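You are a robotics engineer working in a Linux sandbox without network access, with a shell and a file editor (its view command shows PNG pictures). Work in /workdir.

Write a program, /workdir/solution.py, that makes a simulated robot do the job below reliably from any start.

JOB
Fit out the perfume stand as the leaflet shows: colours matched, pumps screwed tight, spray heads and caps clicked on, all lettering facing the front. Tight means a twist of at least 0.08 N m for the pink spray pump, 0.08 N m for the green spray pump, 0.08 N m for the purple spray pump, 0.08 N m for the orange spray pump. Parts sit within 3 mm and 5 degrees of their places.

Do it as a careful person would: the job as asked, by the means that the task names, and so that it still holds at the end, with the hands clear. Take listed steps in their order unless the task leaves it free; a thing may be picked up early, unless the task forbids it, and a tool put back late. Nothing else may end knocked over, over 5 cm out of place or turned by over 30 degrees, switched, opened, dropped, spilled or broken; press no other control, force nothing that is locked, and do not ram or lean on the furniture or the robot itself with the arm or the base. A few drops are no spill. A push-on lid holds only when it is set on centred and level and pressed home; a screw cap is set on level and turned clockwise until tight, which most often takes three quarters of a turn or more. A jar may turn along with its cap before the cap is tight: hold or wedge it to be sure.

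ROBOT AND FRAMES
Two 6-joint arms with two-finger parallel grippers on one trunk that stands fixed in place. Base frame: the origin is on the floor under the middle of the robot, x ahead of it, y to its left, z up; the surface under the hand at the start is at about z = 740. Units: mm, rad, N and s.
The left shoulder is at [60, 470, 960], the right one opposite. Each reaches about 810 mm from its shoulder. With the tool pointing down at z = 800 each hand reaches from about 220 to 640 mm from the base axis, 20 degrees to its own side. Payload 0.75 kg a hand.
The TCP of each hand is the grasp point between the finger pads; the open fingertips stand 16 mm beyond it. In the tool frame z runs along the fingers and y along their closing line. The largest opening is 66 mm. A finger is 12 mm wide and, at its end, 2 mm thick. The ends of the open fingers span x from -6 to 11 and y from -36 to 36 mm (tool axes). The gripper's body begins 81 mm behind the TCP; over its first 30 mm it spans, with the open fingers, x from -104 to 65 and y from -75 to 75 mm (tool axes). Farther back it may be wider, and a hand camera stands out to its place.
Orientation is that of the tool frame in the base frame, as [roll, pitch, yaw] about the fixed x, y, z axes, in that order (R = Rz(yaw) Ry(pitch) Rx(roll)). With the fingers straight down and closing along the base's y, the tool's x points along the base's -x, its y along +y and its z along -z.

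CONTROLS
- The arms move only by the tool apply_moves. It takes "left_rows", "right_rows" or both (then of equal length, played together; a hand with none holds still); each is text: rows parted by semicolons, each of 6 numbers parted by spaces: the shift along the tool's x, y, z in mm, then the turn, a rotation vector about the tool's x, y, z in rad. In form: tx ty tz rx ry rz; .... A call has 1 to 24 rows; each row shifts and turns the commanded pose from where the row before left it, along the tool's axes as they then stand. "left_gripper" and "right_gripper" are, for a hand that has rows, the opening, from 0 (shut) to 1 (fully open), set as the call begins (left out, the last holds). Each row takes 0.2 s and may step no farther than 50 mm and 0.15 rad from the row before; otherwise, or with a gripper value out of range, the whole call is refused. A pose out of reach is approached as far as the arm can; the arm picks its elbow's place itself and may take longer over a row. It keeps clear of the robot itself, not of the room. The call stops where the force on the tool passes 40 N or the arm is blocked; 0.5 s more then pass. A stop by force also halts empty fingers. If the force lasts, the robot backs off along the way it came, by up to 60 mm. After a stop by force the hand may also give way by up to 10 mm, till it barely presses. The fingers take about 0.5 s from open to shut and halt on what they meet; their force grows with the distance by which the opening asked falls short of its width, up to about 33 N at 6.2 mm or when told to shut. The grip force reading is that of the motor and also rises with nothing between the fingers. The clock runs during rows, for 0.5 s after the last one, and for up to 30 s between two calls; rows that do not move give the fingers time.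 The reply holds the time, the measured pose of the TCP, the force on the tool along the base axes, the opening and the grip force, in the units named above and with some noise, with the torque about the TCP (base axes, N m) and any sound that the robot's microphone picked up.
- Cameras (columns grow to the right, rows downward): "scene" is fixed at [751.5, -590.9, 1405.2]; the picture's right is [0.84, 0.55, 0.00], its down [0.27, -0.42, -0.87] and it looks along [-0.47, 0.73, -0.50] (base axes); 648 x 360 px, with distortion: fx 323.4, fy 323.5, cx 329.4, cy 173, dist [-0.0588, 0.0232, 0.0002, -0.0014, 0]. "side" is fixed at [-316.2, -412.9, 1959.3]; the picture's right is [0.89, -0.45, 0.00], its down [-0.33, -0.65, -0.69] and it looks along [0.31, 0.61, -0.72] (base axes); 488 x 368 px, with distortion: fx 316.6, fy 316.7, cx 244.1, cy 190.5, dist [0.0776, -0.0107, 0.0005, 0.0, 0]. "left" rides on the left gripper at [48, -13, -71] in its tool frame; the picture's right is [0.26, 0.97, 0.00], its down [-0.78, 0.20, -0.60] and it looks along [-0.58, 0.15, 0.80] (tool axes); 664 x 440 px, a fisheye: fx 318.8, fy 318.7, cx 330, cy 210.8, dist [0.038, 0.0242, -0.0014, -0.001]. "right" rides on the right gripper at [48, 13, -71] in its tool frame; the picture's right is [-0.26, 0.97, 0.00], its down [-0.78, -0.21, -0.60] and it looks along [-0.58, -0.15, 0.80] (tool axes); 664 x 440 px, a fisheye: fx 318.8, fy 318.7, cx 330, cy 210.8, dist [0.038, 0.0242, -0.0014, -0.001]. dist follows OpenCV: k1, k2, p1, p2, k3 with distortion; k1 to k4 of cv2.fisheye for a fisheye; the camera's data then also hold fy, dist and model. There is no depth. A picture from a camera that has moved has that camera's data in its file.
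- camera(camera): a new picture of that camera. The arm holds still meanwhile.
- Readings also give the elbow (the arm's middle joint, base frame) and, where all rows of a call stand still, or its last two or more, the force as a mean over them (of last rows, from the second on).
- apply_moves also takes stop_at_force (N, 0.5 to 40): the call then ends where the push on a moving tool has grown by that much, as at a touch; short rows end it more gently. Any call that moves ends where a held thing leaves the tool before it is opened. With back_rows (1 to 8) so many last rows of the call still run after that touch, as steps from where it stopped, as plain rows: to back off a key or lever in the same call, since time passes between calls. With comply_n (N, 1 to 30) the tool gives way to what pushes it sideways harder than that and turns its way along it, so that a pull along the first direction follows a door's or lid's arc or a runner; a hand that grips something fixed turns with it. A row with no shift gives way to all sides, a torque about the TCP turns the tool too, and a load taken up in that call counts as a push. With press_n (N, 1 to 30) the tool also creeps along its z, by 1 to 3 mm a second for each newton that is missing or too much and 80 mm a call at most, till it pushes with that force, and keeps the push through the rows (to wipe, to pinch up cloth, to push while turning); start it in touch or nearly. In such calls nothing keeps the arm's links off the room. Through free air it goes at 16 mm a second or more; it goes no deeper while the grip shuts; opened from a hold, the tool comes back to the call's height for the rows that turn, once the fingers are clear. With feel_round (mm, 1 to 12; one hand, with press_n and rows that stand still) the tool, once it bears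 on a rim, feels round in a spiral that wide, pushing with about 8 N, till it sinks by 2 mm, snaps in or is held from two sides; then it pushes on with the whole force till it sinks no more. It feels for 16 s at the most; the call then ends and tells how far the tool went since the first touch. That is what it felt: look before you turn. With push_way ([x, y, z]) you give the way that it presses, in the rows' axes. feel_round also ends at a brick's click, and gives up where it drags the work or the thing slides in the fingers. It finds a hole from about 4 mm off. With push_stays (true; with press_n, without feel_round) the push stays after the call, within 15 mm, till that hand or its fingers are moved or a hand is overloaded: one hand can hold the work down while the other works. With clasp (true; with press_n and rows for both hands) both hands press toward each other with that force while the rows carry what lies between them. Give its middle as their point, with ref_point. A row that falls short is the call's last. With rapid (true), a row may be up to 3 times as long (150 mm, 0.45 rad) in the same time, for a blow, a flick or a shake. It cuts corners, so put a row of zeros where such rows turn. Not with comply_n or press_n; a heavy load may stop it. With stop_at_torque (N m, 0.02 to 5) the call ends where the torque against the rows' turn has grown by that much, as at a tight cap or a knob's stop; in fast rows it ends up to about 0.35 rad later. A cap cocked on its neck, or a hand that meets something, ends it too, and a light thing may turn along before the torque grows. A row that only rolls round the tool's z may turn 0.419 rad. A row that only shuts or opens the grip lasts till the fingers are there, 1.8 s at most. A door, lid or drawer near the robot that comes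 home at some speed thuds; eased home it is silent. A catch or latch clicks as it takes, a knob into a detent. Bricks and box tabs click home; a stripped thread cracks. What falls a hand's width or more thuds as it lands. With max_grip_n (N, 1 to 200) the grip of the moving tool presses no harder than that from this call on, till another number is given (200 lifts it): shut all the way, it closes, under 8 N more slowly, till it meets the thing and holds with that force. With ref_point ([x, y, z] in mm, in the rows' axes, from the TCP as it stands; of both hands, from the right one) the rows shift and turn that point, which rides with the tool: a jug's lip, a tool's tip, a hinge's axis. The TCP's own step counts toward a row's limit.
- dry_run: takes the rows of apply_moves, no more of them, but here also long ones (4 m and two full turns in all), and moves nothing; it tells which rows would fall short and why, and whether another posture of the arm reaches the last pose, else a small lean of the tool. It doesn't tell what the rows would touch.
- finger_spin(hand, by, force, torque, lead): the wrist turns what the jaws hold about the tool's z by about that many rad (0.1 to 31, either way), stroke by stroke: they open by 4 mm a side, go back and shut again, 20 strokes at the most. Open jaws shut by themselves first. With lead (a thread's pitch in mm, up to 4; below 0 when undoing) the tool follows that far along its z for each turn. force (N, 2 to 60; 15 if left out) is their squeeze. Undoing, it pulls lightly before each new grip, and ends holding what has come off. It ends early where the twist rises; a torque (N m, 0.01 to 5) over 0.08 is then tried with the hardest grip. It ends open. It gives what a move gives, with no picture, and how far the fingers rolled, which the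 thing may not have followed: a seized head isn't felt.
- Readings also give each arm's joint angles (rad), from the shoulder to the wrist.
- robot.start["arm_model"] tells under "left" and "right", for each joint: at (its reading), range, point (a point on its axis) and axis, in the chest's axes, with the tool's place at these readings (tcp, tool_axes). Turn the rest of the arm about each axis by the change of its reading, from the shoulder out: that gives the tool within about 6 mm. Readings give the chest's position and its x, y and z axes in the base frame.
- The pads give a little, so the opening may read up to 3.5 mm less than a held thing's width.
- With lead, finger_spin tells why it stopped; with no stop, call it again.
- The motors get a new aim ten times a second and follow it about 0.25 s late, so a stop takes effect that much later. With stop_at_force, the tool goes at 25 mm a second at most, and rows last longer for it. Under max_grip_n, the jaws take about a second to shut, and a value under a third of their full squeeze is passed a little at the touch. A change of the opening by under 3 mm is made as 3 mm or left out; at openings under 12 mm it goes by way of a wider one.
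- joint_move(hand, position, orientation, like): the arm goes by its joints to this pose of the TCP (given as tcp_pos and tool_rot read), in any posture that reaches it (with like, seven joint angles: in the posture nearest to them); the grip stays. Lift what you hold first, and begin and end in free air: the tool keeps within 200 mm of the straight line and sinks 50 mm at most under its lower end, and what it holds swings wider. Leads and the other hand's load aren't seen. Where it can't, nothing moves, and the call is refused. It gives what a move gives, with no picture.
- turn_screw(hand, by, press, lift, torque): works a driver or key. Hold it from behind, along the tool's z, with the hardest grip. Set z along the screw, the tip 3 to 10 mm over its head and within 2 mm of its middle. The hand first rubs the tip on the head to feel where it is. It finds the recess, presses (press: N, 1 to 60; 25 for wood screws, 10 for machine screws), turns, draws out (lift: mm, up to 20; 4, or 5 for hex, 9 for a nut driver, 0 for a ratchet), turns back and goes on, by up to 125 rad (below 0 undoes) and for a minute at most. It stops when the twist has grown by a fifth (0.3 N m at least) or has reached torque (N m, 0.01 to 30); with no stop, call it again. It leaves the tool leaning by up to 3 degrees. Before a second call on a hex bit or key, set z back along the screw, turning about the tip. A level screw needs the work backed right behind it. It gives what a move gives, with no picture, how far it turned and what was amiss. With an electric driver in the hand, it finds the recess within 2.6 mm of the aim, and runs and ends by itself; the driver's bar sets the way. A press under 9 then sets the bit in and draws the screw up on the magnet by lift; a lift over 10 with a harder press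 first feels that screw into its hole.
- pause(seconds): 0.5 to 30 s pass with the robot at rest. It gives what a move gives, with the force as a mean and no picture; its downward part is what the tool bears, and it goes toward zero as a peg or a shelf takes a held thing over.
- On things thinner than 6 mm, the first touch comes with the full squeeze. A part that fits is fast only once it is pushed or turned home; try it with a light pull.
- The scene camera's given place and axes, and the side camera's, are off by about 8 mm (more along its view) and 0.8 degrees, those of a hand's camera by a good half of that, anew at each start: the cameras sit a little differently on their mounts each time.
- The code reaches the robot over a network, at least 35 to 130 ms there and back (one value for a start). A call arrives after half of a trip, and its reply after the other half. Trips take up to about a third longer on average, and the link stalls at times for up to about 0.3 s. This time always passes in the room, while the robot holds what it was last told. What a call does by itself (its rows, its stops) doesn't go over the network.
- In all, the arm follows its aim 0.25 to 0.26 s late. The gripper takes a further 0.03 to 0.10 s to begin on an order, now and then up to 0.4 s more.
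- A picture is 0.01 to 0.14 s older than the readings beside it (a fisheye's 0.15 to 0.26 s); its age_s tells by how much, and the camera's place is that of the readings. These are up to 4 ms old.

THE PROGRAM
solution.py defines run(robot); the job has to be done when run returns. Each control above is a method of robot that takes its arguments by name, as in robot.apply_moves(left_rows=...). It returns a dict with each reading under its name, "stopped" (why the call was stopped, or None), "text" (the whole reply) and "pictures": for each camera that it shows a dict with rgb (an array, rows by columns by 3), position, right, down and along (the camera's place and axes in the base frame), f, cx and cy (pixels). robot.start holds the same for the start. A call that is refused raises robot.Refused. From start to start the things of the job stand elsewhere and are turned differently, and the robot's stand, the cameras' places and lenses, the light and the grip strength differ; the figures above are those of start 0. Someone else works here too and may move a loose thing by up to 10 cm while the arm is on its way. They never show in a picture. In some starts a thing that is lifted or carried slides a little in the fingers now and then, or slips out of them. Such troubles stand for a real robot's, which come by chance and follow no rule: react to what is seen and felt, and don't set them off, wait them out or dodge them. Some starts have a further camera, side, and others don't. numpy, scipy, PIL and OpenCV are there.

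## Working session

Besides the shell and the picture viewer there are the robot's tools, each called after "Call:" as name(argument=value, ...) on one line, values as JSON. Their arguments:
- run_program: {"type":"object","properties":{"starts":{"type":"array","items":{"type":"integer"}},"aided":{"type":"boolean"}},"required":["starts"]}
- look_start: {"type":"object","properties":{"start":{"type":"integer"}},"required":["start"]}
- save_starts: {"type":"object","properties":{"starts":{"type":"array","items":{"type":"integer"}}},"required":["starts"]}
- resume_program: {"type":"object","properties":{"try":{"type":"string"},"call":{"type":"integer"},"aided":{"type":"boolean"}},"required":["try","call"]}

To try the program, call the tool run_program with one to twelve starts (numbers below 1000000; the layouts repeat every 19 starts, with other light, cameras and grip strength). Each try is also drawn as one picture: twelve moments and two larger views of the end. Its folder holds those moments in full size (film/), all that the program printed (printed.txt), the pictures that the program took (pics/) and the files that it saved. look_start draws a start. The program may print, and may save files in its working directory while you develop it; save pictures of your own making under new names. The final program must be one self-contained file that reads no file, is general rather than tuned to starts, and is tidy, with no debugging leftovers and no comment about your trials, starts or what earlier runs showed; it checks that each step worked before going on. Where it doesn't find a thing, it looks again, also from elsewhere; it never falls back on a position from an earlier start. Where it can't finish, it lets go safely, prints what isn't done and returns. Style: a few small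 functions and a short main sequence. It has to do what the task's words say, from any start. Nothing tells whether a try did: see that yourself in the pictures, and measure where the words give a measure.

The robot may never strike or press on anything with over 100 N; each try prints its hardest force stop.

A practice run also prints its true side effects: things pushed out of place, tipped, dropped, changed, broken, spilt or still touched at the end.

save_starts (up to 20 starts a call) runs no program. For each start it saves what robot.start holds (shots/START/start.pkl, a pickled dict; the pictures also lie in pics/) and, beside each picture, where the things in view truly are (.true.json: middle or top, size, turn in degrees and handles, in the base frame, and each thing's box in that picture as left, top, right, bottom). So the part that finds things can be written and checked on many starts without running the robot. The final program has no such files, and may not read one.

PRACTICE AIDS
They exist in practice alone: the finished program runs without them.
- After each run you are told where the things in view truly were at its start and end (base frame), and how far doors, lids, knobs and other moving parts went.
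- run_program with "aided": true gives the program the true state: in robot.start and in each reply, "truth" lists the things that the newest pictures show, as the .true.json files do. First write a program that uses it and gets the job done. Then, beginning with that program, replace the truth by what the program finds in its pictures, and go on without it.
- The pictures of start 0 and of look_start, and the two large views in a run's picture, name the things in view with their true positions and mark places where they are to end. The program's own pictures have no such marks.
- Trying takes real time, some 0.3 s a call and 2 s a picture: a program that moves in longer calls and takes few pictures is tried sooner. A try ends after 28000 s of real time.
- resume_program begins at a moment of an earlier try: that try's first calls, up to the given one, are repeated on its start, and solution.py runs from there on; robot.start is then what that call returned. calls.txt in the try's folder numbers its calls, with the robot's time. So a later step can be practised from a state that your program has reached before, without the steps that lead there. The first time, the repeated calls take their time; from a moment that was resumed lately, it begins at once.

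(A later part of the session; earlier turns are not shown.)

Call:
run_program(starts=[0])

```text
start 0: the program ran to its end; ended at 42 s after 59 calls; force stops 0; side effects: none; picture: runs/003_start0/film.png
truly, at the start (base frame, mm): tester stand middle [395.0, 93.0, 755.0], turned 110.0 degrees; pink perfume bottle middle [543.0, 400.0, 775.0], turned -121.0 degrees; green perfume bottle middle [356.0, 369.0, 783.0], turned -77.0 degrees; purple perfume bottle middle [480.0, 330.0, 783.0], turned 9.0 degrees; orange perfume bottle middle [368.0, 310.0, 783.0], turned -134.0 degrees; name plate middle [315.0, 358.0, 760.0], turned -91.0 degrees; pink spray pump middle [490.0, -138.0, 791.0], turned -90.0 degrees; pink spray head middle [350.0, -228.0, 755.0], turned -90.0 degrees; pink perfume cap middle [415.0, -183.0, 767.0], turned -90.0 degrees; green spray pump middle [490.0, -228.0, 791.0], turned -90.0 degrees; green spray head middle [350.0, -93.0, 755.0], turned -90.0 degrees; green perfume cap middle [415.0, -138.0, 767.0], turned -90.0 degrees; purple spray pump middle [490.0, -93.0, 791.0], turned -90.0 degrees; purple spray head middle [350.0, -182.0, 755.0], turned -90.0 degrees; purple perfume cap middle [415.0, -228.0, 767.0], turned -90.0 degrees; orange spray pump middle [490.0, -183.0, 791.0], turned -90.0 degrees
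truly, at the end (base frame, mm): tester stand middle [395.0, 93.0, 755.0], turned 110.0 degrees; pink perfume bottle middle [543.0, 400.0, 775.0], turned -121.0 degrees; green perfume bottle middle [356.0, 369.0, 783.0], turned -77.0 degrees; purple perfume bottle middle [480.0, 330.0, 783.0], turned 9.0 degrees; orange perfume bottle middle [368.0, 310.0, 783.0], turned -134.0 degrees; name plate middle [315.0, 358.0, 760.0], turned -91.0 degrees; pink spray pump middle [490.0, -138.0, 791.0], turned -90.0 degrees; pink spray head middle [350.0, -228.0, 755.0], turned -90.0 degrees; pink perfume cap middle [415.0, -183.0, 767.0], turned -90.0 degrees; green spray pump middle [490.0, -228.0, 791.0], turned -90.0 degrees; green spray head middle [350.0, -93.0, 755.0], turned -90.0 degrees; green perfume cap middle [415.0, -138.0, 767.0], turned -90.0 degrees; purple spray pump middle [490.0, -93.0, 791.0], turned -90.0 degrees; purple spray head middle [350.0, -182.0, 755.0], turned -90.0 degrees; purple perfume cap middle [415.0, -228.0, 767.0], turned -90.0 degrees; orange spray pump middle [490.0, -183.0, 791.0], turned -90.0 degrees
1.1] None []
left 0.8s 22.2 [400 300 950] err [-0.2 -0.9  5.6] [-0.32 -0.29 -0.03] [-5.4, 2.4, -0.5] None []
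pic 12 1.8s ['stopped', 'text', 'taken', 'pictures']
left 0.9s 23.3 [400 300 950] err [-0.5 -1.1  5.6] [-0.44 -0.17 -0.03] [-7.8, 2.8, -2.7] None []
left 1.0s 24.1 [400 300 950] err [-0.4 -1.2  5.6] [-0.44 -0.17 -0.03] [-7.6, 3.1, -2.0] None []
pic 13 1.5s ['stopped', 'text', 'taken', 'pictures']
right 1.9s 25.9 [ 420 -160  900] err [-2.5 -3.   3.6] [ 0.21  0.23 -0.09] [-9.8, -9.4, -1.5] None []
pic 14 1.5s ['stopped', 'text', 'taken', 'pictures']
right 1.7s 27.2 [ 480 -160  865] err [-3.8  0.8  2.2] [ 0.26 -0.   -0.21] [-14.5, -11.0, -1.6] None []
pic 15 1.7s ['stopped', 'text', 'taken', 'pictures']
right 1.9s 28.5 [ 400 -160  830] err [-1.5  0.2 -9.1] [-0.61  0.97 -0.09] [11.8, 10.4, -3.1] None []
pic 16 1.6s ['stopped', 'text', 'taken', 'pictures']
right 1.4s 29.8 [ 345 -160  800] err [-0.7 -1.4 -7.8] [-0.72  0.69 -0.09] [7.9, 8.5, -4.3] None []
pic 17 1.5s ['stopped', 'text', 'taken', 'pictures']
right 2.1s 31.2 [ 320 -160  800] err [ 1.4 -1.6 -6. ] [-0.39  0.42 -0.56] [4.5, 9.0, -6.3] None []
pic 18 1.6s ['stopped', 'text', 'taken', 'pictures']
right 1.5s 32.5 [ 385 -160  830] err [-3.2 -1.1 -6.3] [-0.34  0.3   0.16] [-2.7, -4.8, -4.7] None []
pic 19 3.6s ['stopped', 'text', 'taken', 'pictures']
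right 1.8s 33.7 [ 455 -160  865] err [-1.7  1.   3. ] [ 0.65 -0.33 -0.01] [-9.2, -9.4, -0.2] None []
pic 20 2.2s ['stopped', 'text', 'taken', 'pictures']
right 1.9s 35.4 [ 400 -160  950] err [ -1.7  -0.8 -11.1] [-0.72  1.09 -0.03] [-2.3, -2.3, -7.0] None []
right 1.0s 36.2 [ 400 -160  950] err [-1.6 -0.4 -9.6] [-0.72  1.09 -0.03] [-2.5, -1.8, -5.3] None []
pic 21 2.2s ['stopped', 'text', 'taken', 'pictures']
right 1.3s 37.2 [ 400 -160  950] err [-1.4 -0.4 -9.1] [-0.61  1.09 -0.03] [-2.3, -1.1, -6.2] None []
right 0.8s 38.0 [ 400 -160  950] err [-1.1 -0.3 -8.6] [-0.61  1.09 -0.03] [-2.8, -0.8, -6.6] None []
pic 22 3.0s ['stopped', 'text', 'taken', 'pictures']
right 1.5s 39.3 [ 400 -160  950] err [-0.9 -0.2 -8.1] [-0.61  1.03 -0.09] [-1.2, -0.7, -4.8] None []
right 1.0s 40.1 [ 400 -160  950] err [-0.7 -0.1 -7.8] [-0.49  1.03 -0.09] [0.0, 0.7, -3.5] None []
pic 23 2.1s ['stopped', 'text', 'taken', 'pictures']
right 1.8s 41.3 [ 400 -160  950] err [-0.6  0.  -7.5] [-0.49  0.92 -0.09] [4.9, 5.4, -1.5] None []
right 1.1s 42.1 [ 400 -160  950] err [-0.5  0.  -7.4] [-0.49  0.92 -0.09] [5.4, 5.5, -0.4] None []
pic 24 2.0s ['stopped', 'text', 'taken', 'pictures']
```

```bash
cd /workdir; ls runs/003_start0 runs/003_start0/pics | head -20 | tr '\n' ' '; head -32 runs/003_start0/printed.txt | cut -c1-170 | grep -v '^pic'; cat > mont.py <<'E'
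import cv2,numpy as np,sys,glob
def mont(ims,out,cols=3,s=1.0):
    ims=[cv2.resize(i,None,fx=s,fy=s,interpolation=cv2.INTER_AREA if s<1 else cv2.INTER_CUBIC) if s!=1 else i for i in ims]
    H=max(i.shape[0] for i in ims);W=max(i.shape[1] for i in ims)
    ims=[cv2.copyMakeBorder(i,0,H-i.shape[0],0,W-i.shape[1],0) for i in ims]
    while len(ims)%cols: ims.append(np.zeros_like(ims[0]))
    cv2.imwrite(out,np.vstack([np.hstack(ims[i:i+cols]) for i in range(0,len(ims),cols)]))
E
python3 -c "
import pickle,cv2
from mont import mont
L=pickle.load(open('runs/003_start0/log.pkl','rb'))
print(L[0][1]['text'],L[0][1]['taken'])
im=[cv2.rotate(l[1]['pictures'][l[0]]['rgb'][...,::-1].copy(),cv2.ROTATE_180) for l in L]
mont([im[i] for i in (1,2,3,4,5,6,7,8,13)],'v/a.png')
mont([im[i] for i in (14,15,16,17,18,19,20,22,24)],'v/b.png')
"
```

```text
runs/003_start0: calls.txt film film.png log.pkl pics printed.txt solution.py  runs/003_start0/pics: 000_left.json 000_left.png 000_right.json 000_right.png 000_scene.json 000_scene.png 000_side.json 000_side.png 002_left.json 002_left.png ['Refused', 'start']
left 1.2s 1.0 [360 210 950] err [ 1.8 -0.3  9.1] [-0.26 -0.52 -0.09] [2.0, -0.1, 5.1] None []
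taken
right 2.7s 2.9 [ 340 -250 1000] err [-0.1  2.  -3.3] [-0.09  0.8  -0.21] [9.6, 7.6, 3.0] None []
left 1.8s 4.2 [420 150 900] err [-0.5  1.3  3.3] [-0.03 -0.11 -0.09] [-11.1, 10.0, -1.6] None []
left 1.8s 5.5 [400 100 860] err [-1.1  2.1  4.8] [ 0.38  0.23 -0.09] [-9.2, 9.6, 1.0] None []
left 1.6s 6.6 [390 120 820] err [ 0.4 -2.3  4.1] [ 0.09 -0.   -0.03] [3.0, -4.2, 3.1] None []
left 2.7s 8.8 [400 250 960] err [-0.1 -2.4 -4.3] [0.21 0.78 0.04] [6.7, -8.5, -1.5] None []
left 1.9s 10.5 [450 120 940] err [-1.5  4.   3.2] [-0.21 -0.08  0.07] [-6.0, 11.1, 0.6] None []
left 3.2s 12.8 [400 340 900] err [-1.1 -1.  -2.3] [-0.26  0.   -0.32] [1.9, -2.1, -2.6] None []
left 1.5s 13.8 [375 310 865] err [ 1.2 -1.2  5.8] [-0.72 -0.57  0.09] [1.8, -0.1, 4.1] None []
left 1.2s 15.1 [300 358 870] err [ 2.5 -1.3  0.3] [-0.3   0.69  0.38] [7.1, -4.3, -1.1] None []
left 1.9s 16.7 [400 300 950] err [-1.8 -0.4  4.4] [-0.21 -0.63  0.09] [-9.4, 3.7, -2.9] None []
left 1.0s 17.8 [400 300 950] err [-1.  -1.2  5.4] [-0.21 -0.34  0.09] [-10.2, 5.1, -3.4] None []
left 0.8s 18.5 [400 300 950] err [-0.8 -1.2  5.5] [-0.21 -0.34  0.09] [-9.5, 4.3, -2.7] None []
left 1.3s 19.6 [400 300 950] err [-0.6 -1.1  5.6] [-0.38 -0.17  0.03] [-5.5, 2.8, -1.9] None []
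left 0.8s 20.4 [400 300 950] err [-0.5 -1.1  5.6] [-0.38 -0.17  0.03] [-6.4, 1.6, -0.5] None []
left 1.0s 21.4 [400 300 950] err [-0.3 -0.9  5.6] [-0.32 -0.29 -0.03] [-5.7, 3.0, -1.1] None []
left 0.8s 22.2 [400 300 950] err [-0.2 -0.9  5.6] [-0.32 -0.29 -0.03] [-5.4, 2.4, -0.5] None []
taken 
```

View /workdir/v/a.png

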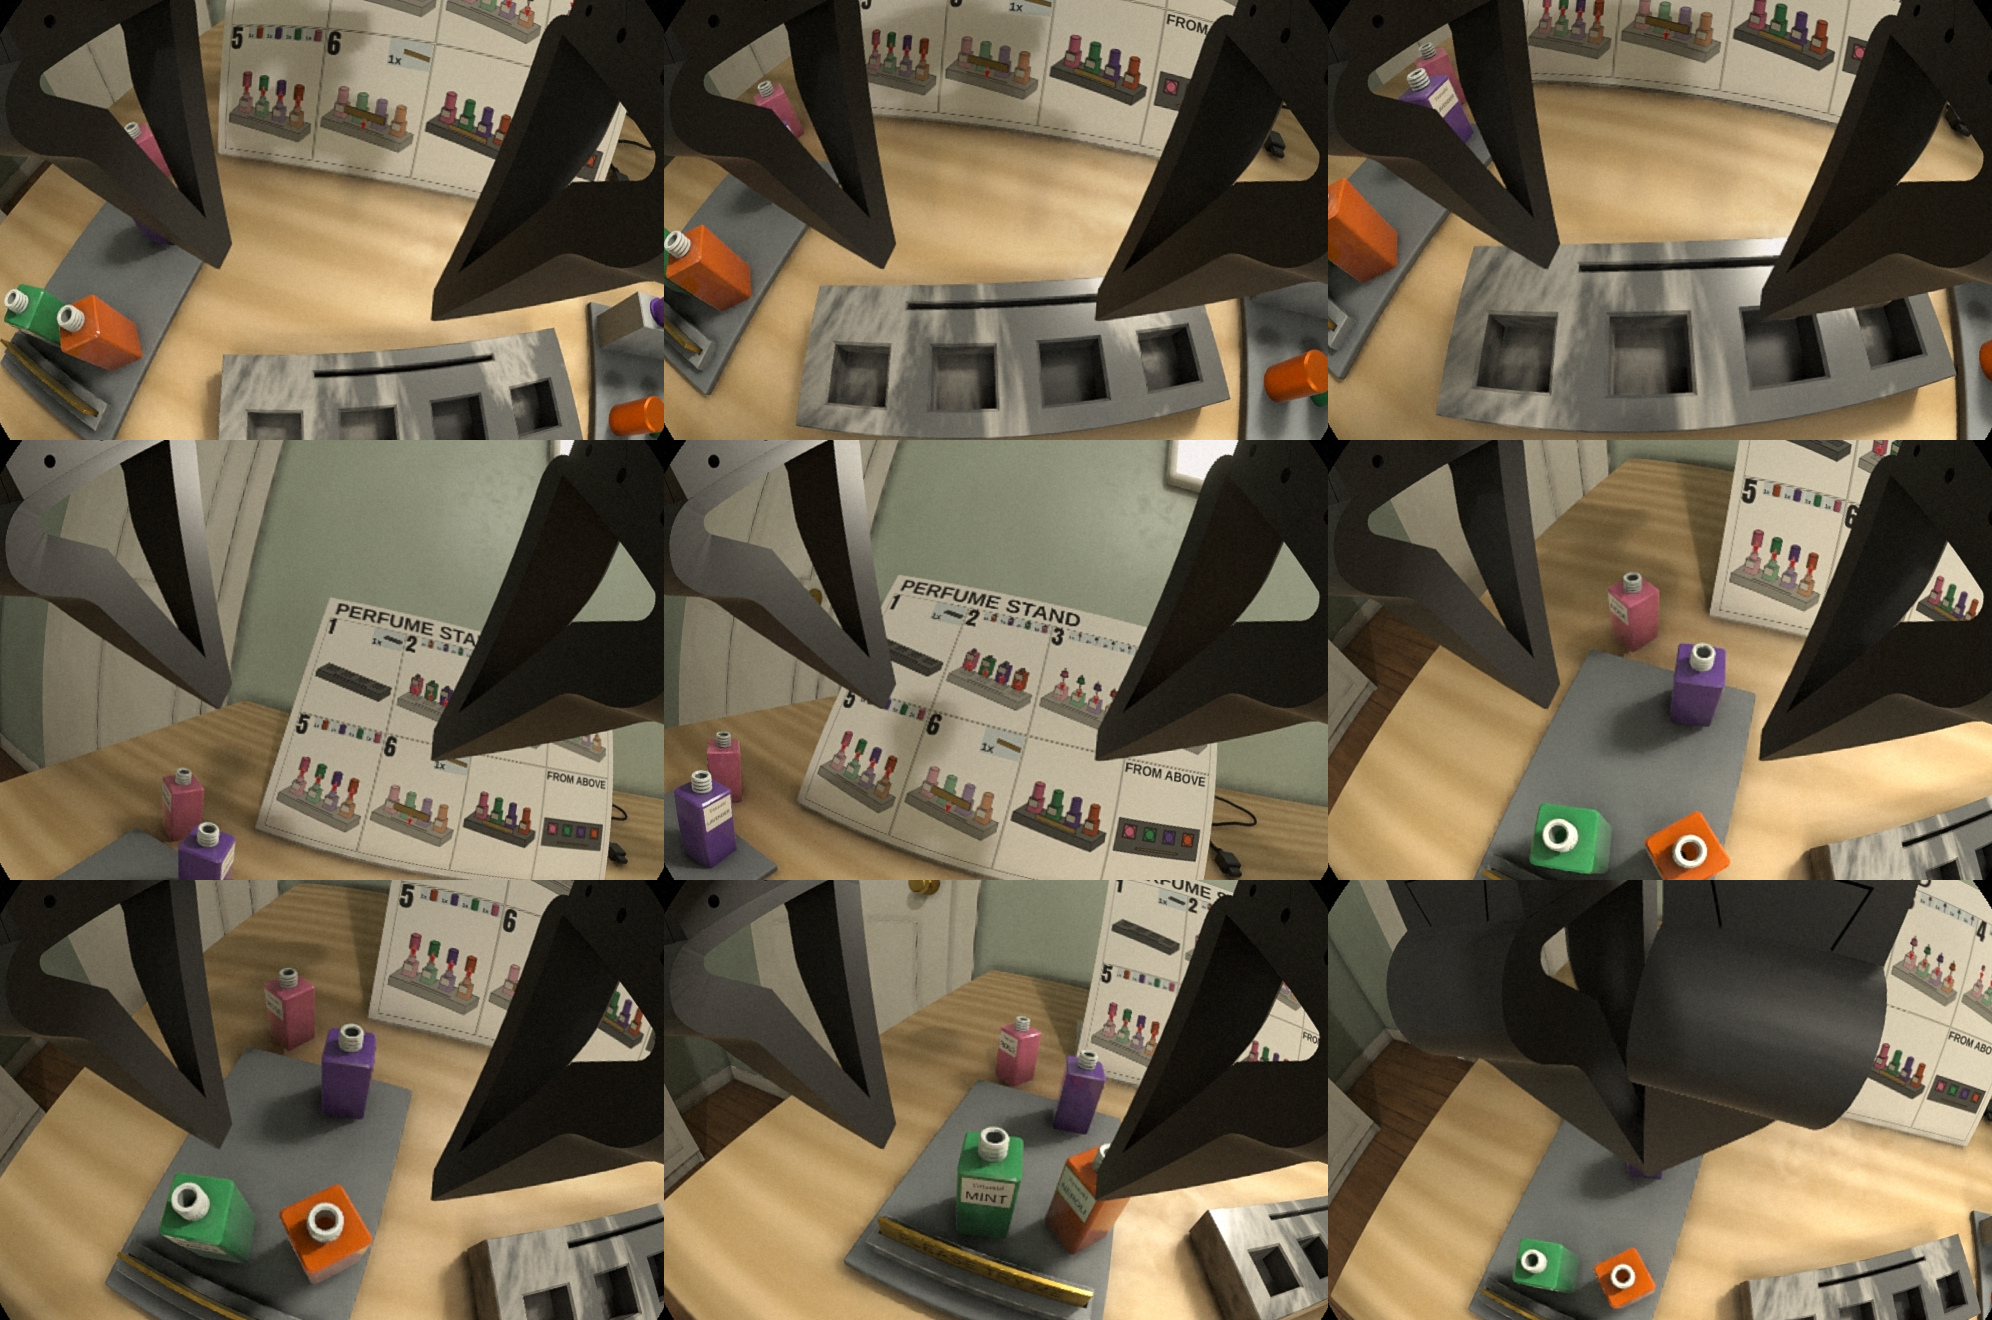

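View /workdir/v/b.png

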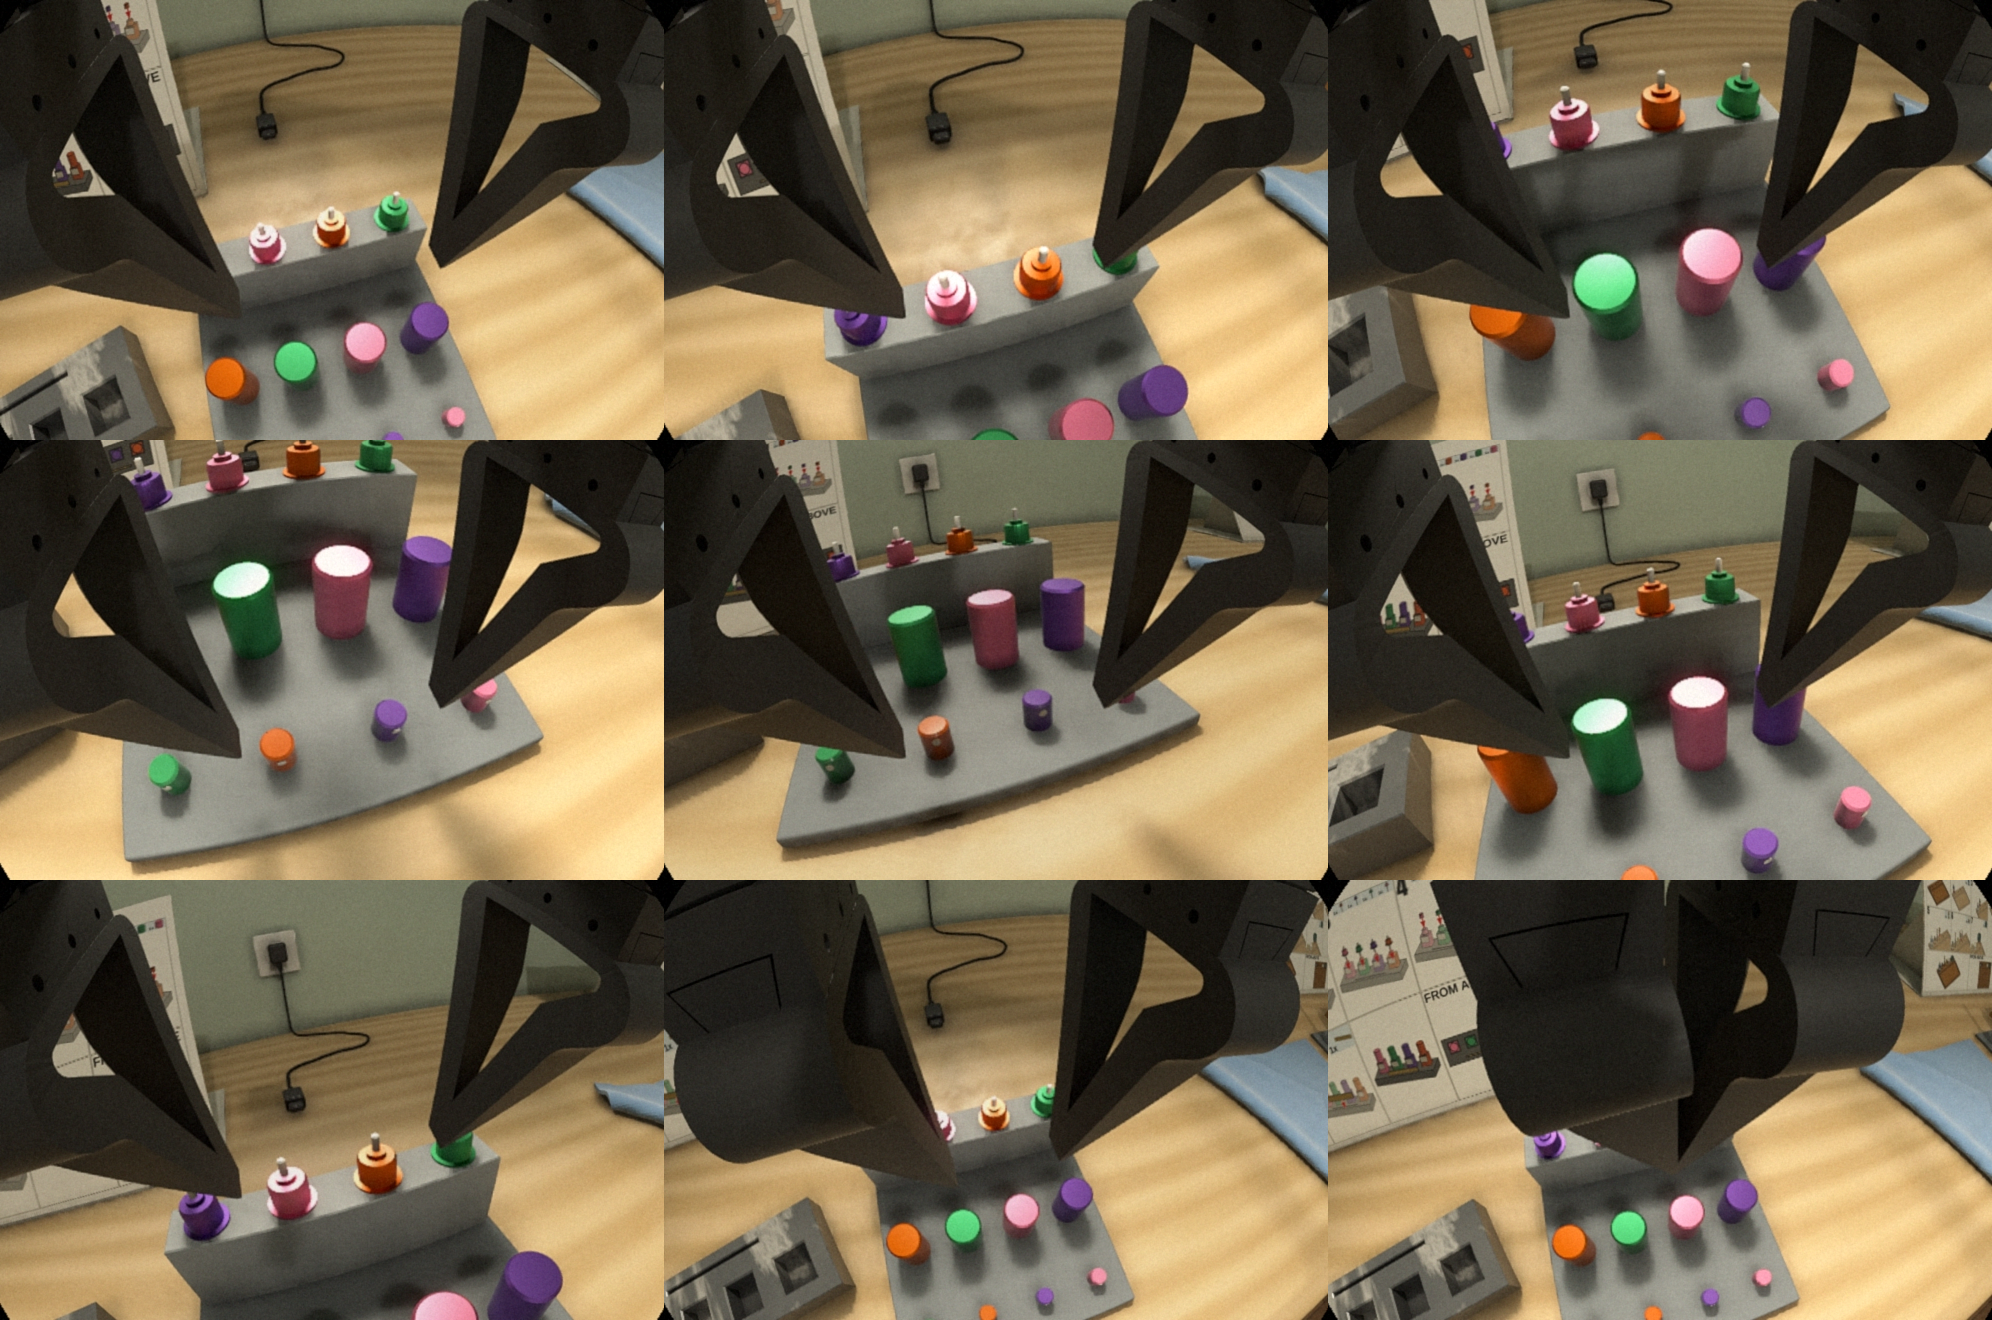

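```bash
cd /workdir; python3 -c "
import pickle,cv2,numpy as np
from mont import mont
L=pickle.load(open('runs/003_start0/log.pkl','rb'))
im=[cv2.rotate(l[1]['pictures'][l[0]]['rgb'][...,::-1].copy(),cv2.ROTATE_180) for l in L]
g=lambda i,ga=.6:(255*(i/255.)**ga).astype(np.uint8)
c=lambda k,x,y,w=160,h=110:cv2.resize(im[k][y:y+h,x:x+w],(640,440),interpolation=cv2.INTER_CUBIC)
mont([g(c(3,130,290)),g(c(3,240,230)),c(20,240,250),c(18,240,235),g(c(8,200,320,240,165)[:,:]),c(2,370,10,240,165),g(im[10],.5),g(im[11],.5),g(im[12],.5)],'v/a.png')
"
```

```text
(no output)
```

View /workdir/v/a.png

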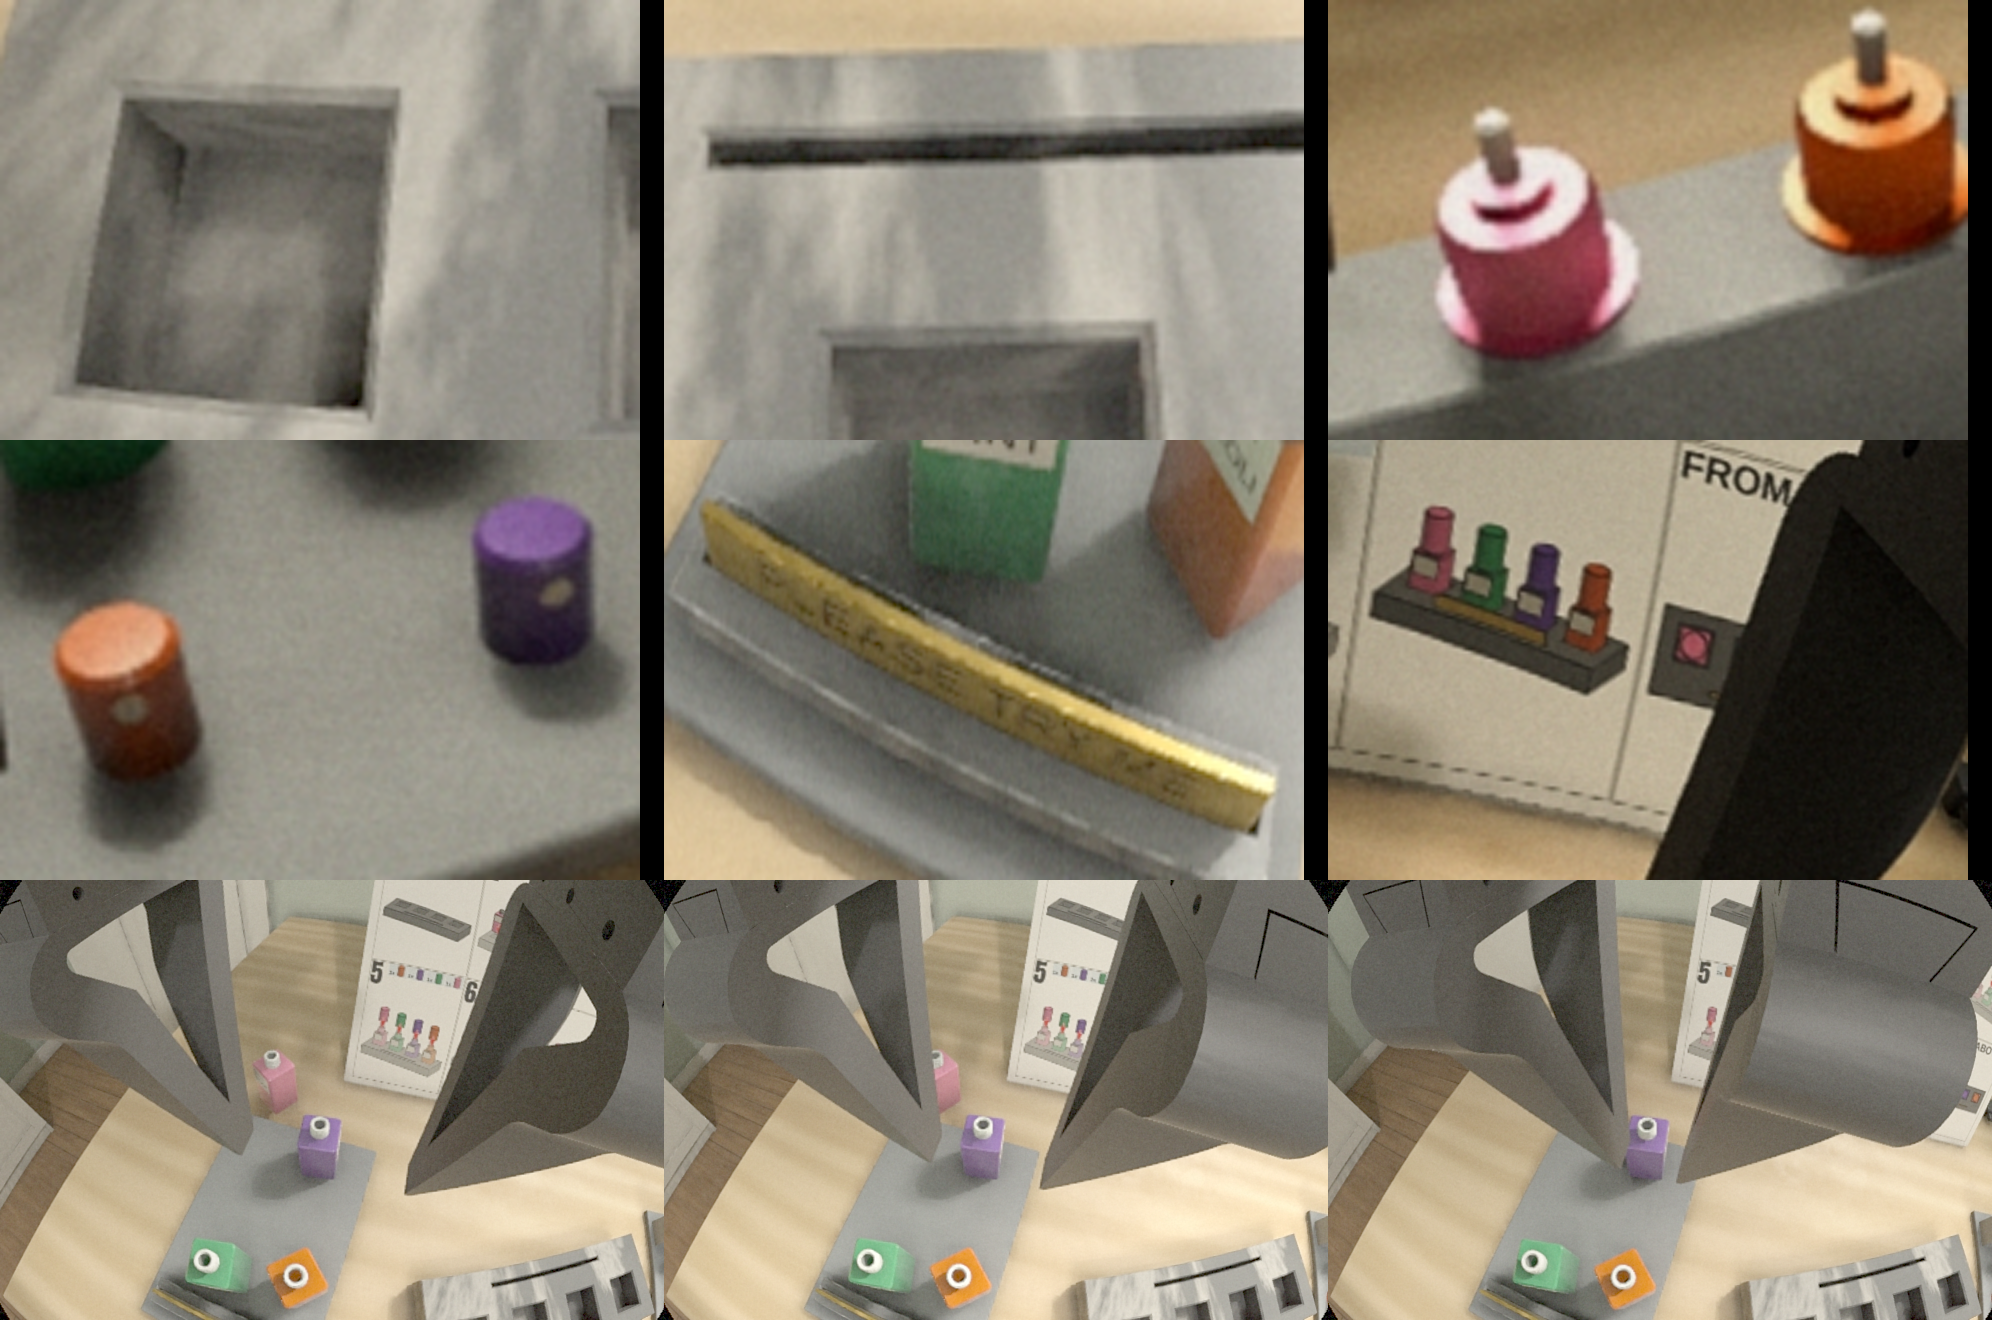

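```bash
cd /workdir
cat > geo.py <<'E'
import numpy as np, cv2, pickle
from scipy.spatial.transform import Rotation as Rot
from scipy.optimize import least_squares
from scipy.ndimage import map_coordinates
from mont import mont
np.set_printoptions(precision=2, suppress=True, linewidth=200)
def T(R=np.eye(3),p=(0,0,0)):
    M=np.eye(4);M[:3,:3]=R;M[:3,3]=p;return M
def rv(v): return cv2.Rodrigues(np.asarray(v,float))[0]
def logR(R): return Rot.from_matrix(R[:3,:3]).as_rotvec()
def Rz(a): return rv([0,0,np.radians(a)])
def ap(M,P): return np.asarray(P,float)@M[:3,:3].T+M[:3,3]
inv=np.linalg.inv
def camT(p):
    return T(Rot.from_matrix(np.column_stack([p['right'],p['down'],p['along']])).as_matrix(),p['position'])
def toolT(r,h): return T(Rot.from_euler('xyz',r[h+'_tool_rot']).as_matrix(),r[h+'_tcp_pos'])
K=(318.8,318.7,330.,210.8);D=(0.038,0.0242,-0.0014,-0.001)
def proj(P):
    P=np.asarray(P,float);r=np.hypot(P[...,0],P[...,1])+1e-9;t=np.arctan2(r,P[...,2]);t2=t*t
    d=t*(1+t2*(D[0]+t2*(D[1]+t2*(D[2]+t2*D[3]))))/r
    return np.stack([K[0]*P[...,0]*d+K[2],K[1]*P[...,1]*d+K[3]],-1)
def ray(uv):
    uv=np.asarray(uv,float);x=(uv[...,0]-K[2])/K[0];y=(uv[...,1]-K[3])/K[1];d=np.hypot(x,y)+1e-9;t=d.copy()
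    for _ in range(8):
        t2=t*t;t=d/(1+t2*(D[0]+t2*(D[1]+t2*(D[2]+t2*D[3]))))
    return np.stack([x/d*np.sin(t),y/d*np.sin(t),np.cos(t)],-1)
def rect(img,M,xr,yr,s=4,z=0):
    X,Y=np.meshgrid(np.arange(xr[0],xr[1],1/s),np.arange(yr[1],yr[0],-1/s))
    uv=proj(ap(M,np.stack([X,Y,X*0+z],-1))).astype(np.float32)
    return cv2.remap(img,uv[...,0],uv[...,1],cv2.INTER_CUBIC)
E
python3 -c "
from geo import *
L=pickle.load(open('runs/003_start0/log.pkl','rb'))
S=T(Rz(110),[395,93,770]);o=[]
for k in (2,3):
    p=L[k][1]['pictures']['left'];print(p['position'],inv(toolT(L[k][2],'left'))@camT(p))
    r=rect(p['rgb'][...,::-1].copy(),inv(camT(p))@S,(-160,160),(-70,70),3)
    for x in range(-160,160,20): cv2.line(r,((x+160)*3,0),((x+160)*3,420),(0,0,255) if x else (255,0,0),1)
    for y in range(-60,70,20): cv2.line(r,(0,(70-y)*3),(960,(70-y)*3),(0,0,255) if y else (255,0,0),1)
    o.append(r)
mont(o,'v/a.png',1)
"
```

```text
[350.1  87.8 935.7] [[  0.26  -0.78  -0.58  49.06]
 [  0.97   0.2    0.15 -13.91]
 [ -0.    -0.6    0.8  -70.8 ]
 [  0.     0.     0.     1.  ]]
[341.1 104.2 894.9] [[  0.26  -0.78  -0.58  49.29]
 [  0.97   0.2    0.15 -13.42]
 [ -0.    -0.6    0.8  -70.82]
 [  0.     0.     0.     1.  ]]
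```

View /workdir/v/a.png

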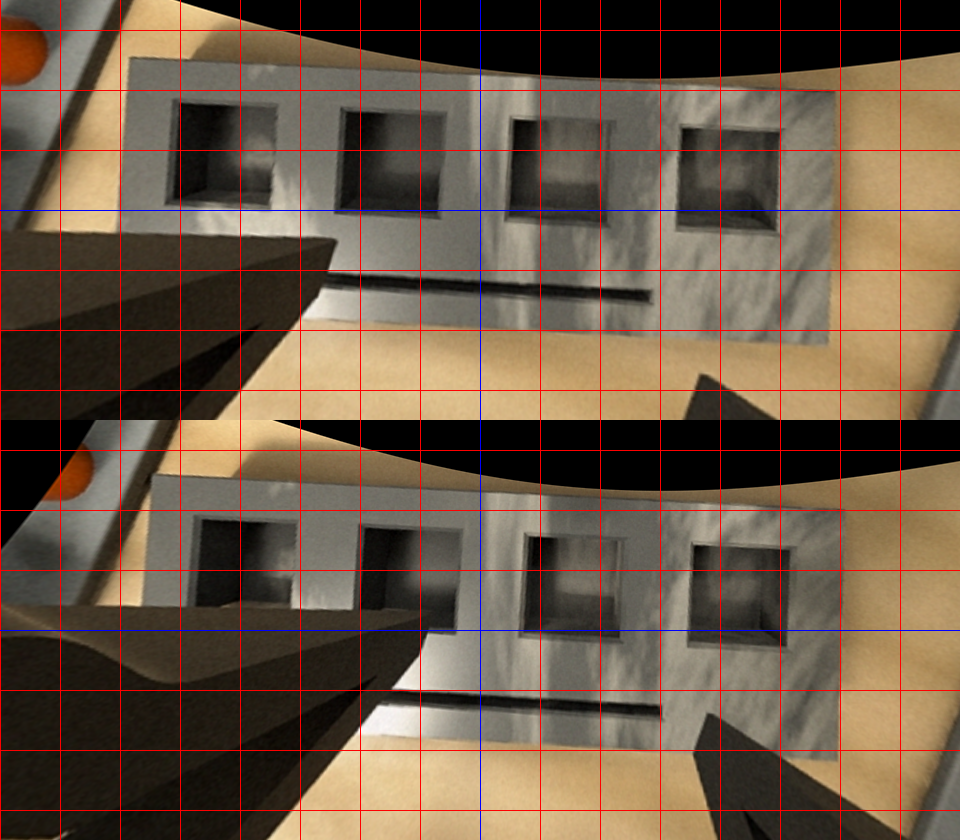

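```bash
cd /workdir; cat > base0.py <<'E'
import numpy as np, pickle, time
from scipy.spatial.transform import Rotation as R
np.set_printoptions(precision=2, suppress=True, linewidth=200)
LOG=[];LAST=[0];cmd={};RB=[0]
def pose(r,h):
    return np.array(r[h+'_tcp_pos']), R.from_euler('xyz', r[h+'_tool_rot']).as_matrix()
def init(robot):
    RB[0]=robot;LAST[0]=robot.start
    for h in ('left','right'): cmd[h]=pose(robot.start,h)
def go(h,p,Rm,step=40,say=False,**kw):
    p0,R0=cmd[h]; rv=R.from_matrix(R0.T@Rm).as_rotvec(); d=np.array(p)-p0
    n=int(max(1,np.ceil(np.linalg.norm(d)/step),np.ceil(np.linalg.norm(rv)/.14)))
    rows=[];Rc=R0
    for i in range(n):
        rows.append(' '.join('%.5f'%v for v in [*(Rc.T@d/n),*(rv/n)])); Rc=Rc@R.from_rotvec(rv/n).as_matrix()
    for i in range(0,n,24):
        r=RB[0].apply_moves(**{h+'_rows':';'.join(rows[i:i+24])},**kw)
    cmd[h]=(np.array(p,float),Rm);LAST[0]=dict(r)
    pm,Rr=pose(r,h)
    if say or r['stopped']: print(h,r['time'],np.array(p),'err',pm-p,np.degrees(R.from_matrix(Rr@Rm.T).as_rotvec()),r[h+'_contact_force'],r[h+'_opening'],r['stopped'])
    return r
def pic(h):
    r=RB[0].camera(camera=h); LOG.append((h,dict(r),LAST[0],dict(cmd))); return r
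def down(yaw=0,pitch=0,roll=0):
    return R.from_euler('z',yaw,degrees=True).as_matrix()@R.from_euler('y',-pitch,degrees=True).as_matrix()@R.from_euler('x',roll,degrees=True).as_matrix()@np.diag([-1.,1,-1])
def save(): pickle.dump(LOG,open('log.pkl','wb'))
E
cat base0.py > solution.py; cat >> solution.py <<'E'
def run(robot):
    init(robot)
    rng=np.random.default_rng(1)
    st=[t for t in robot.start['truth'] if 'stand' in t['name']][0]
    c=np.array(st['centre'])+[0,0,15]
    home={'left':[300,330,1020],'right':[300,-330,1020]}
    for h in home: go(h,home[h],down())
    for h,sg in (('left',1),('right',-1)):
        for k in range(26):
            yaw=st['yaw']+90+rng.uniform(-50,50)-sg*15+(180*-sg if k>=20 else 0); Rm=down(yaw,rng.uniform(-12,25) if k<20 else rng.uniform(-8,8),rng.uniform(-12,12))
            p=c-Rm[:,2]*rng.uniform(85,140)+[rng.uniform(-15,15),sg*rng.uniform(0,60),0]
            if k==20:
                go(h,c+[0,sg*40,130],down(st['yaw']+90-sg*100))
            go(h,p,Rm); go(h,p,Rm); pic(h)
        go(h,c+[0,sg*40,130],down(st['yaw']+90-sg*100))
        p=c+[0,sg*40,100];Rm=down(st['yaw']+90-sg*15)
        go(h,p,Rm)
        for ax in range(3):
            for s in (1,-1):
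                go(h,p+np.eye(3)[ax]*25*s,Rm); go(h,p,Rm);go(h,p,Rm);pic(h)
        for s in (1,-1):
            go(h,p,Rm@R.from_rotvec([0,0,.3*s]).as_matrix()); go(h,p,Rm);go(h,p,Rm);pic(h)
        go(h,home[h],down())
    save()
E
```

```text
(no output)
```

Call:
run_program(starts=[3,4], aided=true)

```text
start 3: the program ran to its end; ended at 225 s after 230 calls; force stops 0; side effects: none; picture: runs/004_start3/film.png
truly, at the start (base frame, mm): tester stand middle [323.0, -9.0, 755.0], turned -113.0 degrees; pink perfume bottle middle [481.0, 287.0, 775.0], turned 153.0 degrees; green perfume bottle middle [269.0, 273.0, 783.0], turned 46.0 degrees; purple perfume bottle middle [394.0, 189.0, 783.0], turned -95.0 degrees; orange perfume bottle middle [248.0, 102.0, 756.0], turned -22.0 degrees; name plate middle [235.0, 231.0, 760.0], turned -86.0 degrees; pink spray pump middle [390.0, -238.0, 791.0], turned -90.0 degrees; pink spray head middle [249.0, -346.0, 755.0], turned -115.0 degrees; pink perfume cap middle [315.0, -283.0, 767.0], turned -90.0 degrees; green spray pump middle [390.0, -328.0, 791.0], turned -90.0 degrees; green spray head middle [250.0, -193.0, 755.0], turned -90.0 degrees; green perfume cap middle [315.0, -238.0, 767.0], turned -90.0 degrees; purple spray pump middle [390.0, -193.0, 791.0], turned -90.0 degrees; purple spray head middle [250.0, -283.0, 755.0], turned -90.0 degrees; purple perfume cap middle [315.0, -328.0, 767.0], turned -90.0 degrees; orange spray pump middle [390.0, -283.0, 791.0], turned -90.0 degrees
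truly, at the end (base frame, mm): tester stand middle [323.0, -9.0, 755.0], turned -113.0 degrees; pink perfume bottle middle [481.0, 287.0, 775.0], turned 153.0 degrees; green perfume bottle middle [269.0, 273.0, 783.0], turned 46.0 degrees; purple perfume bottle middle [394.0, 189.0, 783.0], turned -95.0 degrees; orange perfume bottle middle [248.0, 102.0, 756.0], turned -22.0 degrees; name plate middle [235.0, 231.0, 760.0], turned -86.0 degrees; pink spray pump middle [390.0, -238.0, 791.0], turned -90.0 degrees; pink spray head middle [249.0, -346.0, 755.0], turned -115.0 degrees; pink perfume cap middle [315.0, -283.0, 767.0], turned -90.0 degrees; green spray pump middle [390.0, -328.0, 791.0], turned -90.0 degrees; green spray head middle [250.0, -193.0, 755.0], turned -90.0 degrees; green perfume cap middle [315.0, -238.0, 767.0], turned -90.0 degrees; purple spray pump middle [390.0, -193.0, 791.0], turned -90.0 degrees; purple spray head middle [250.0, -283.0, 755.0], turned -90.0 degrees; purple perfume cap middle [315.0, -328.0, 767.0], turned -90.0 degrees; orange spray pump middle [390.0, -283.0, 791.0], turned -90.0 degrees

start 4: the program ran to its end; ended at 206 s after 230 calls; force stops 0; side effects: none; picture: runs/004_start4/film.png
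truly, at the start (base frame, mm): tester stand middle [320.0, -74.0, 755.0], turned -90.0 degrees; pink perfume bottle middle [411.0, 70.0, 775.0], turned -166.0 degrees; green perfume bottle middle [344.0, 259.0, 783.0], turned 49.0 degrees; purple perfume bottle middle [397.0, 147.0, 783.0], turned -95.0 degrees; orange perfume bottle middle [298.0, 179.0, 783.0], turned -176.0 degrees; name plate middle [216.0, 220.0, 760.0], turned -98.0 degrees; pink spray pump middle [375.0, -290.0, 791.0], turned -93.0 degrees; pink spray head middle [231.0, -373.0, 755.0], turned -93.0 degrees; pink perfume cap middle [298.0, -331.0, 767.0], turned -93.0 degrees; green spray pump middle [371.0, -380.0, 791.0], turned -93.0 degrees; green spray head middle [237.0, -238.0, 755.0], turned -93.0 degrees; green perfume cap middle [300.0, -286.0, 767.0], turned -93.0 degrees; purple spray pump middle [377.0, -245.0, 791.0], turned -93.0 degrees; purple spray head middle [233.0, -328.0, 755.0], turned -93.0 degrees; purple perfume cap middle [296.0, -376.0, 767.0], turned -93.0 degrees; orange spray pump middle [373.0, -335.0, 791.0], turned -93.0 degrees
truly, at the end (base frame, mm): tester stand middle [320.0, -74.0, 755.0], turned -90.0 degrees; pink perfume bottle middle [411.0, 70.0, 775.0], turned -166.0 degrees; green perfume bottle middle [344.0, 259.0, 783.0], turned 49.0 degrees; purple perfume bottle middle [397.0, 147.0, 783.0], turned -95.0 degrees; orange perfume bottle middle [298.0, 179.0, 783.0], turned -176.0 degrees; pink spray pump middle [375.0, -290.0, 791.0], turned -93.0 degrees; pink spray head middle [231.0, -373.0, 755.0], turned -93.0 degrees; pink perfume cap middle [298.0, -331.0, 767.0], turned -93.0 degrees; green spray pump middle [371.0, -380.0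, 791.0], turned -93.0 degrees; green spray head middle [237.0, -238.0, 755.0], turned -93.0 degrees; green perfume cap middle [300.0, -286.0, 767.0], turned -93.0 degrees; purple spray pump middle [377.0, -245.0, 791.0], turned -93.0 degrees; purple spray head middle [233.0, -328.0, 755.0], turned -93.0 degrees; purple perfume cap middle [296.0, -376.0, 767.0], turned -93.0 degrees; orange spray pump middle [373.0, -335.0, 791.0], turned -93.0 degrees; orange spray head middle [235.0, -283.0, 755.0], turned -93.0 degrees
```

```bash
cd /workdir; ls -lt --time-style=full-iso runs/*/log.pkl
```

```text
-rw-r--r-- 1 agent agent 60111331 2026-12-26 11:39:54.692131351 +0000 runs/004_start4/log.pkl
-rw-r--r-- 1 agent agent 60111530 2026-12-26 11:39:50.944131193 +0000 runs/004_start3/log.pkl
-rw-r--r-- 1 agent agent 21972520 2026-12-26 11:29:28.928104957 +0000 runs/003_start0/log.pkl
```

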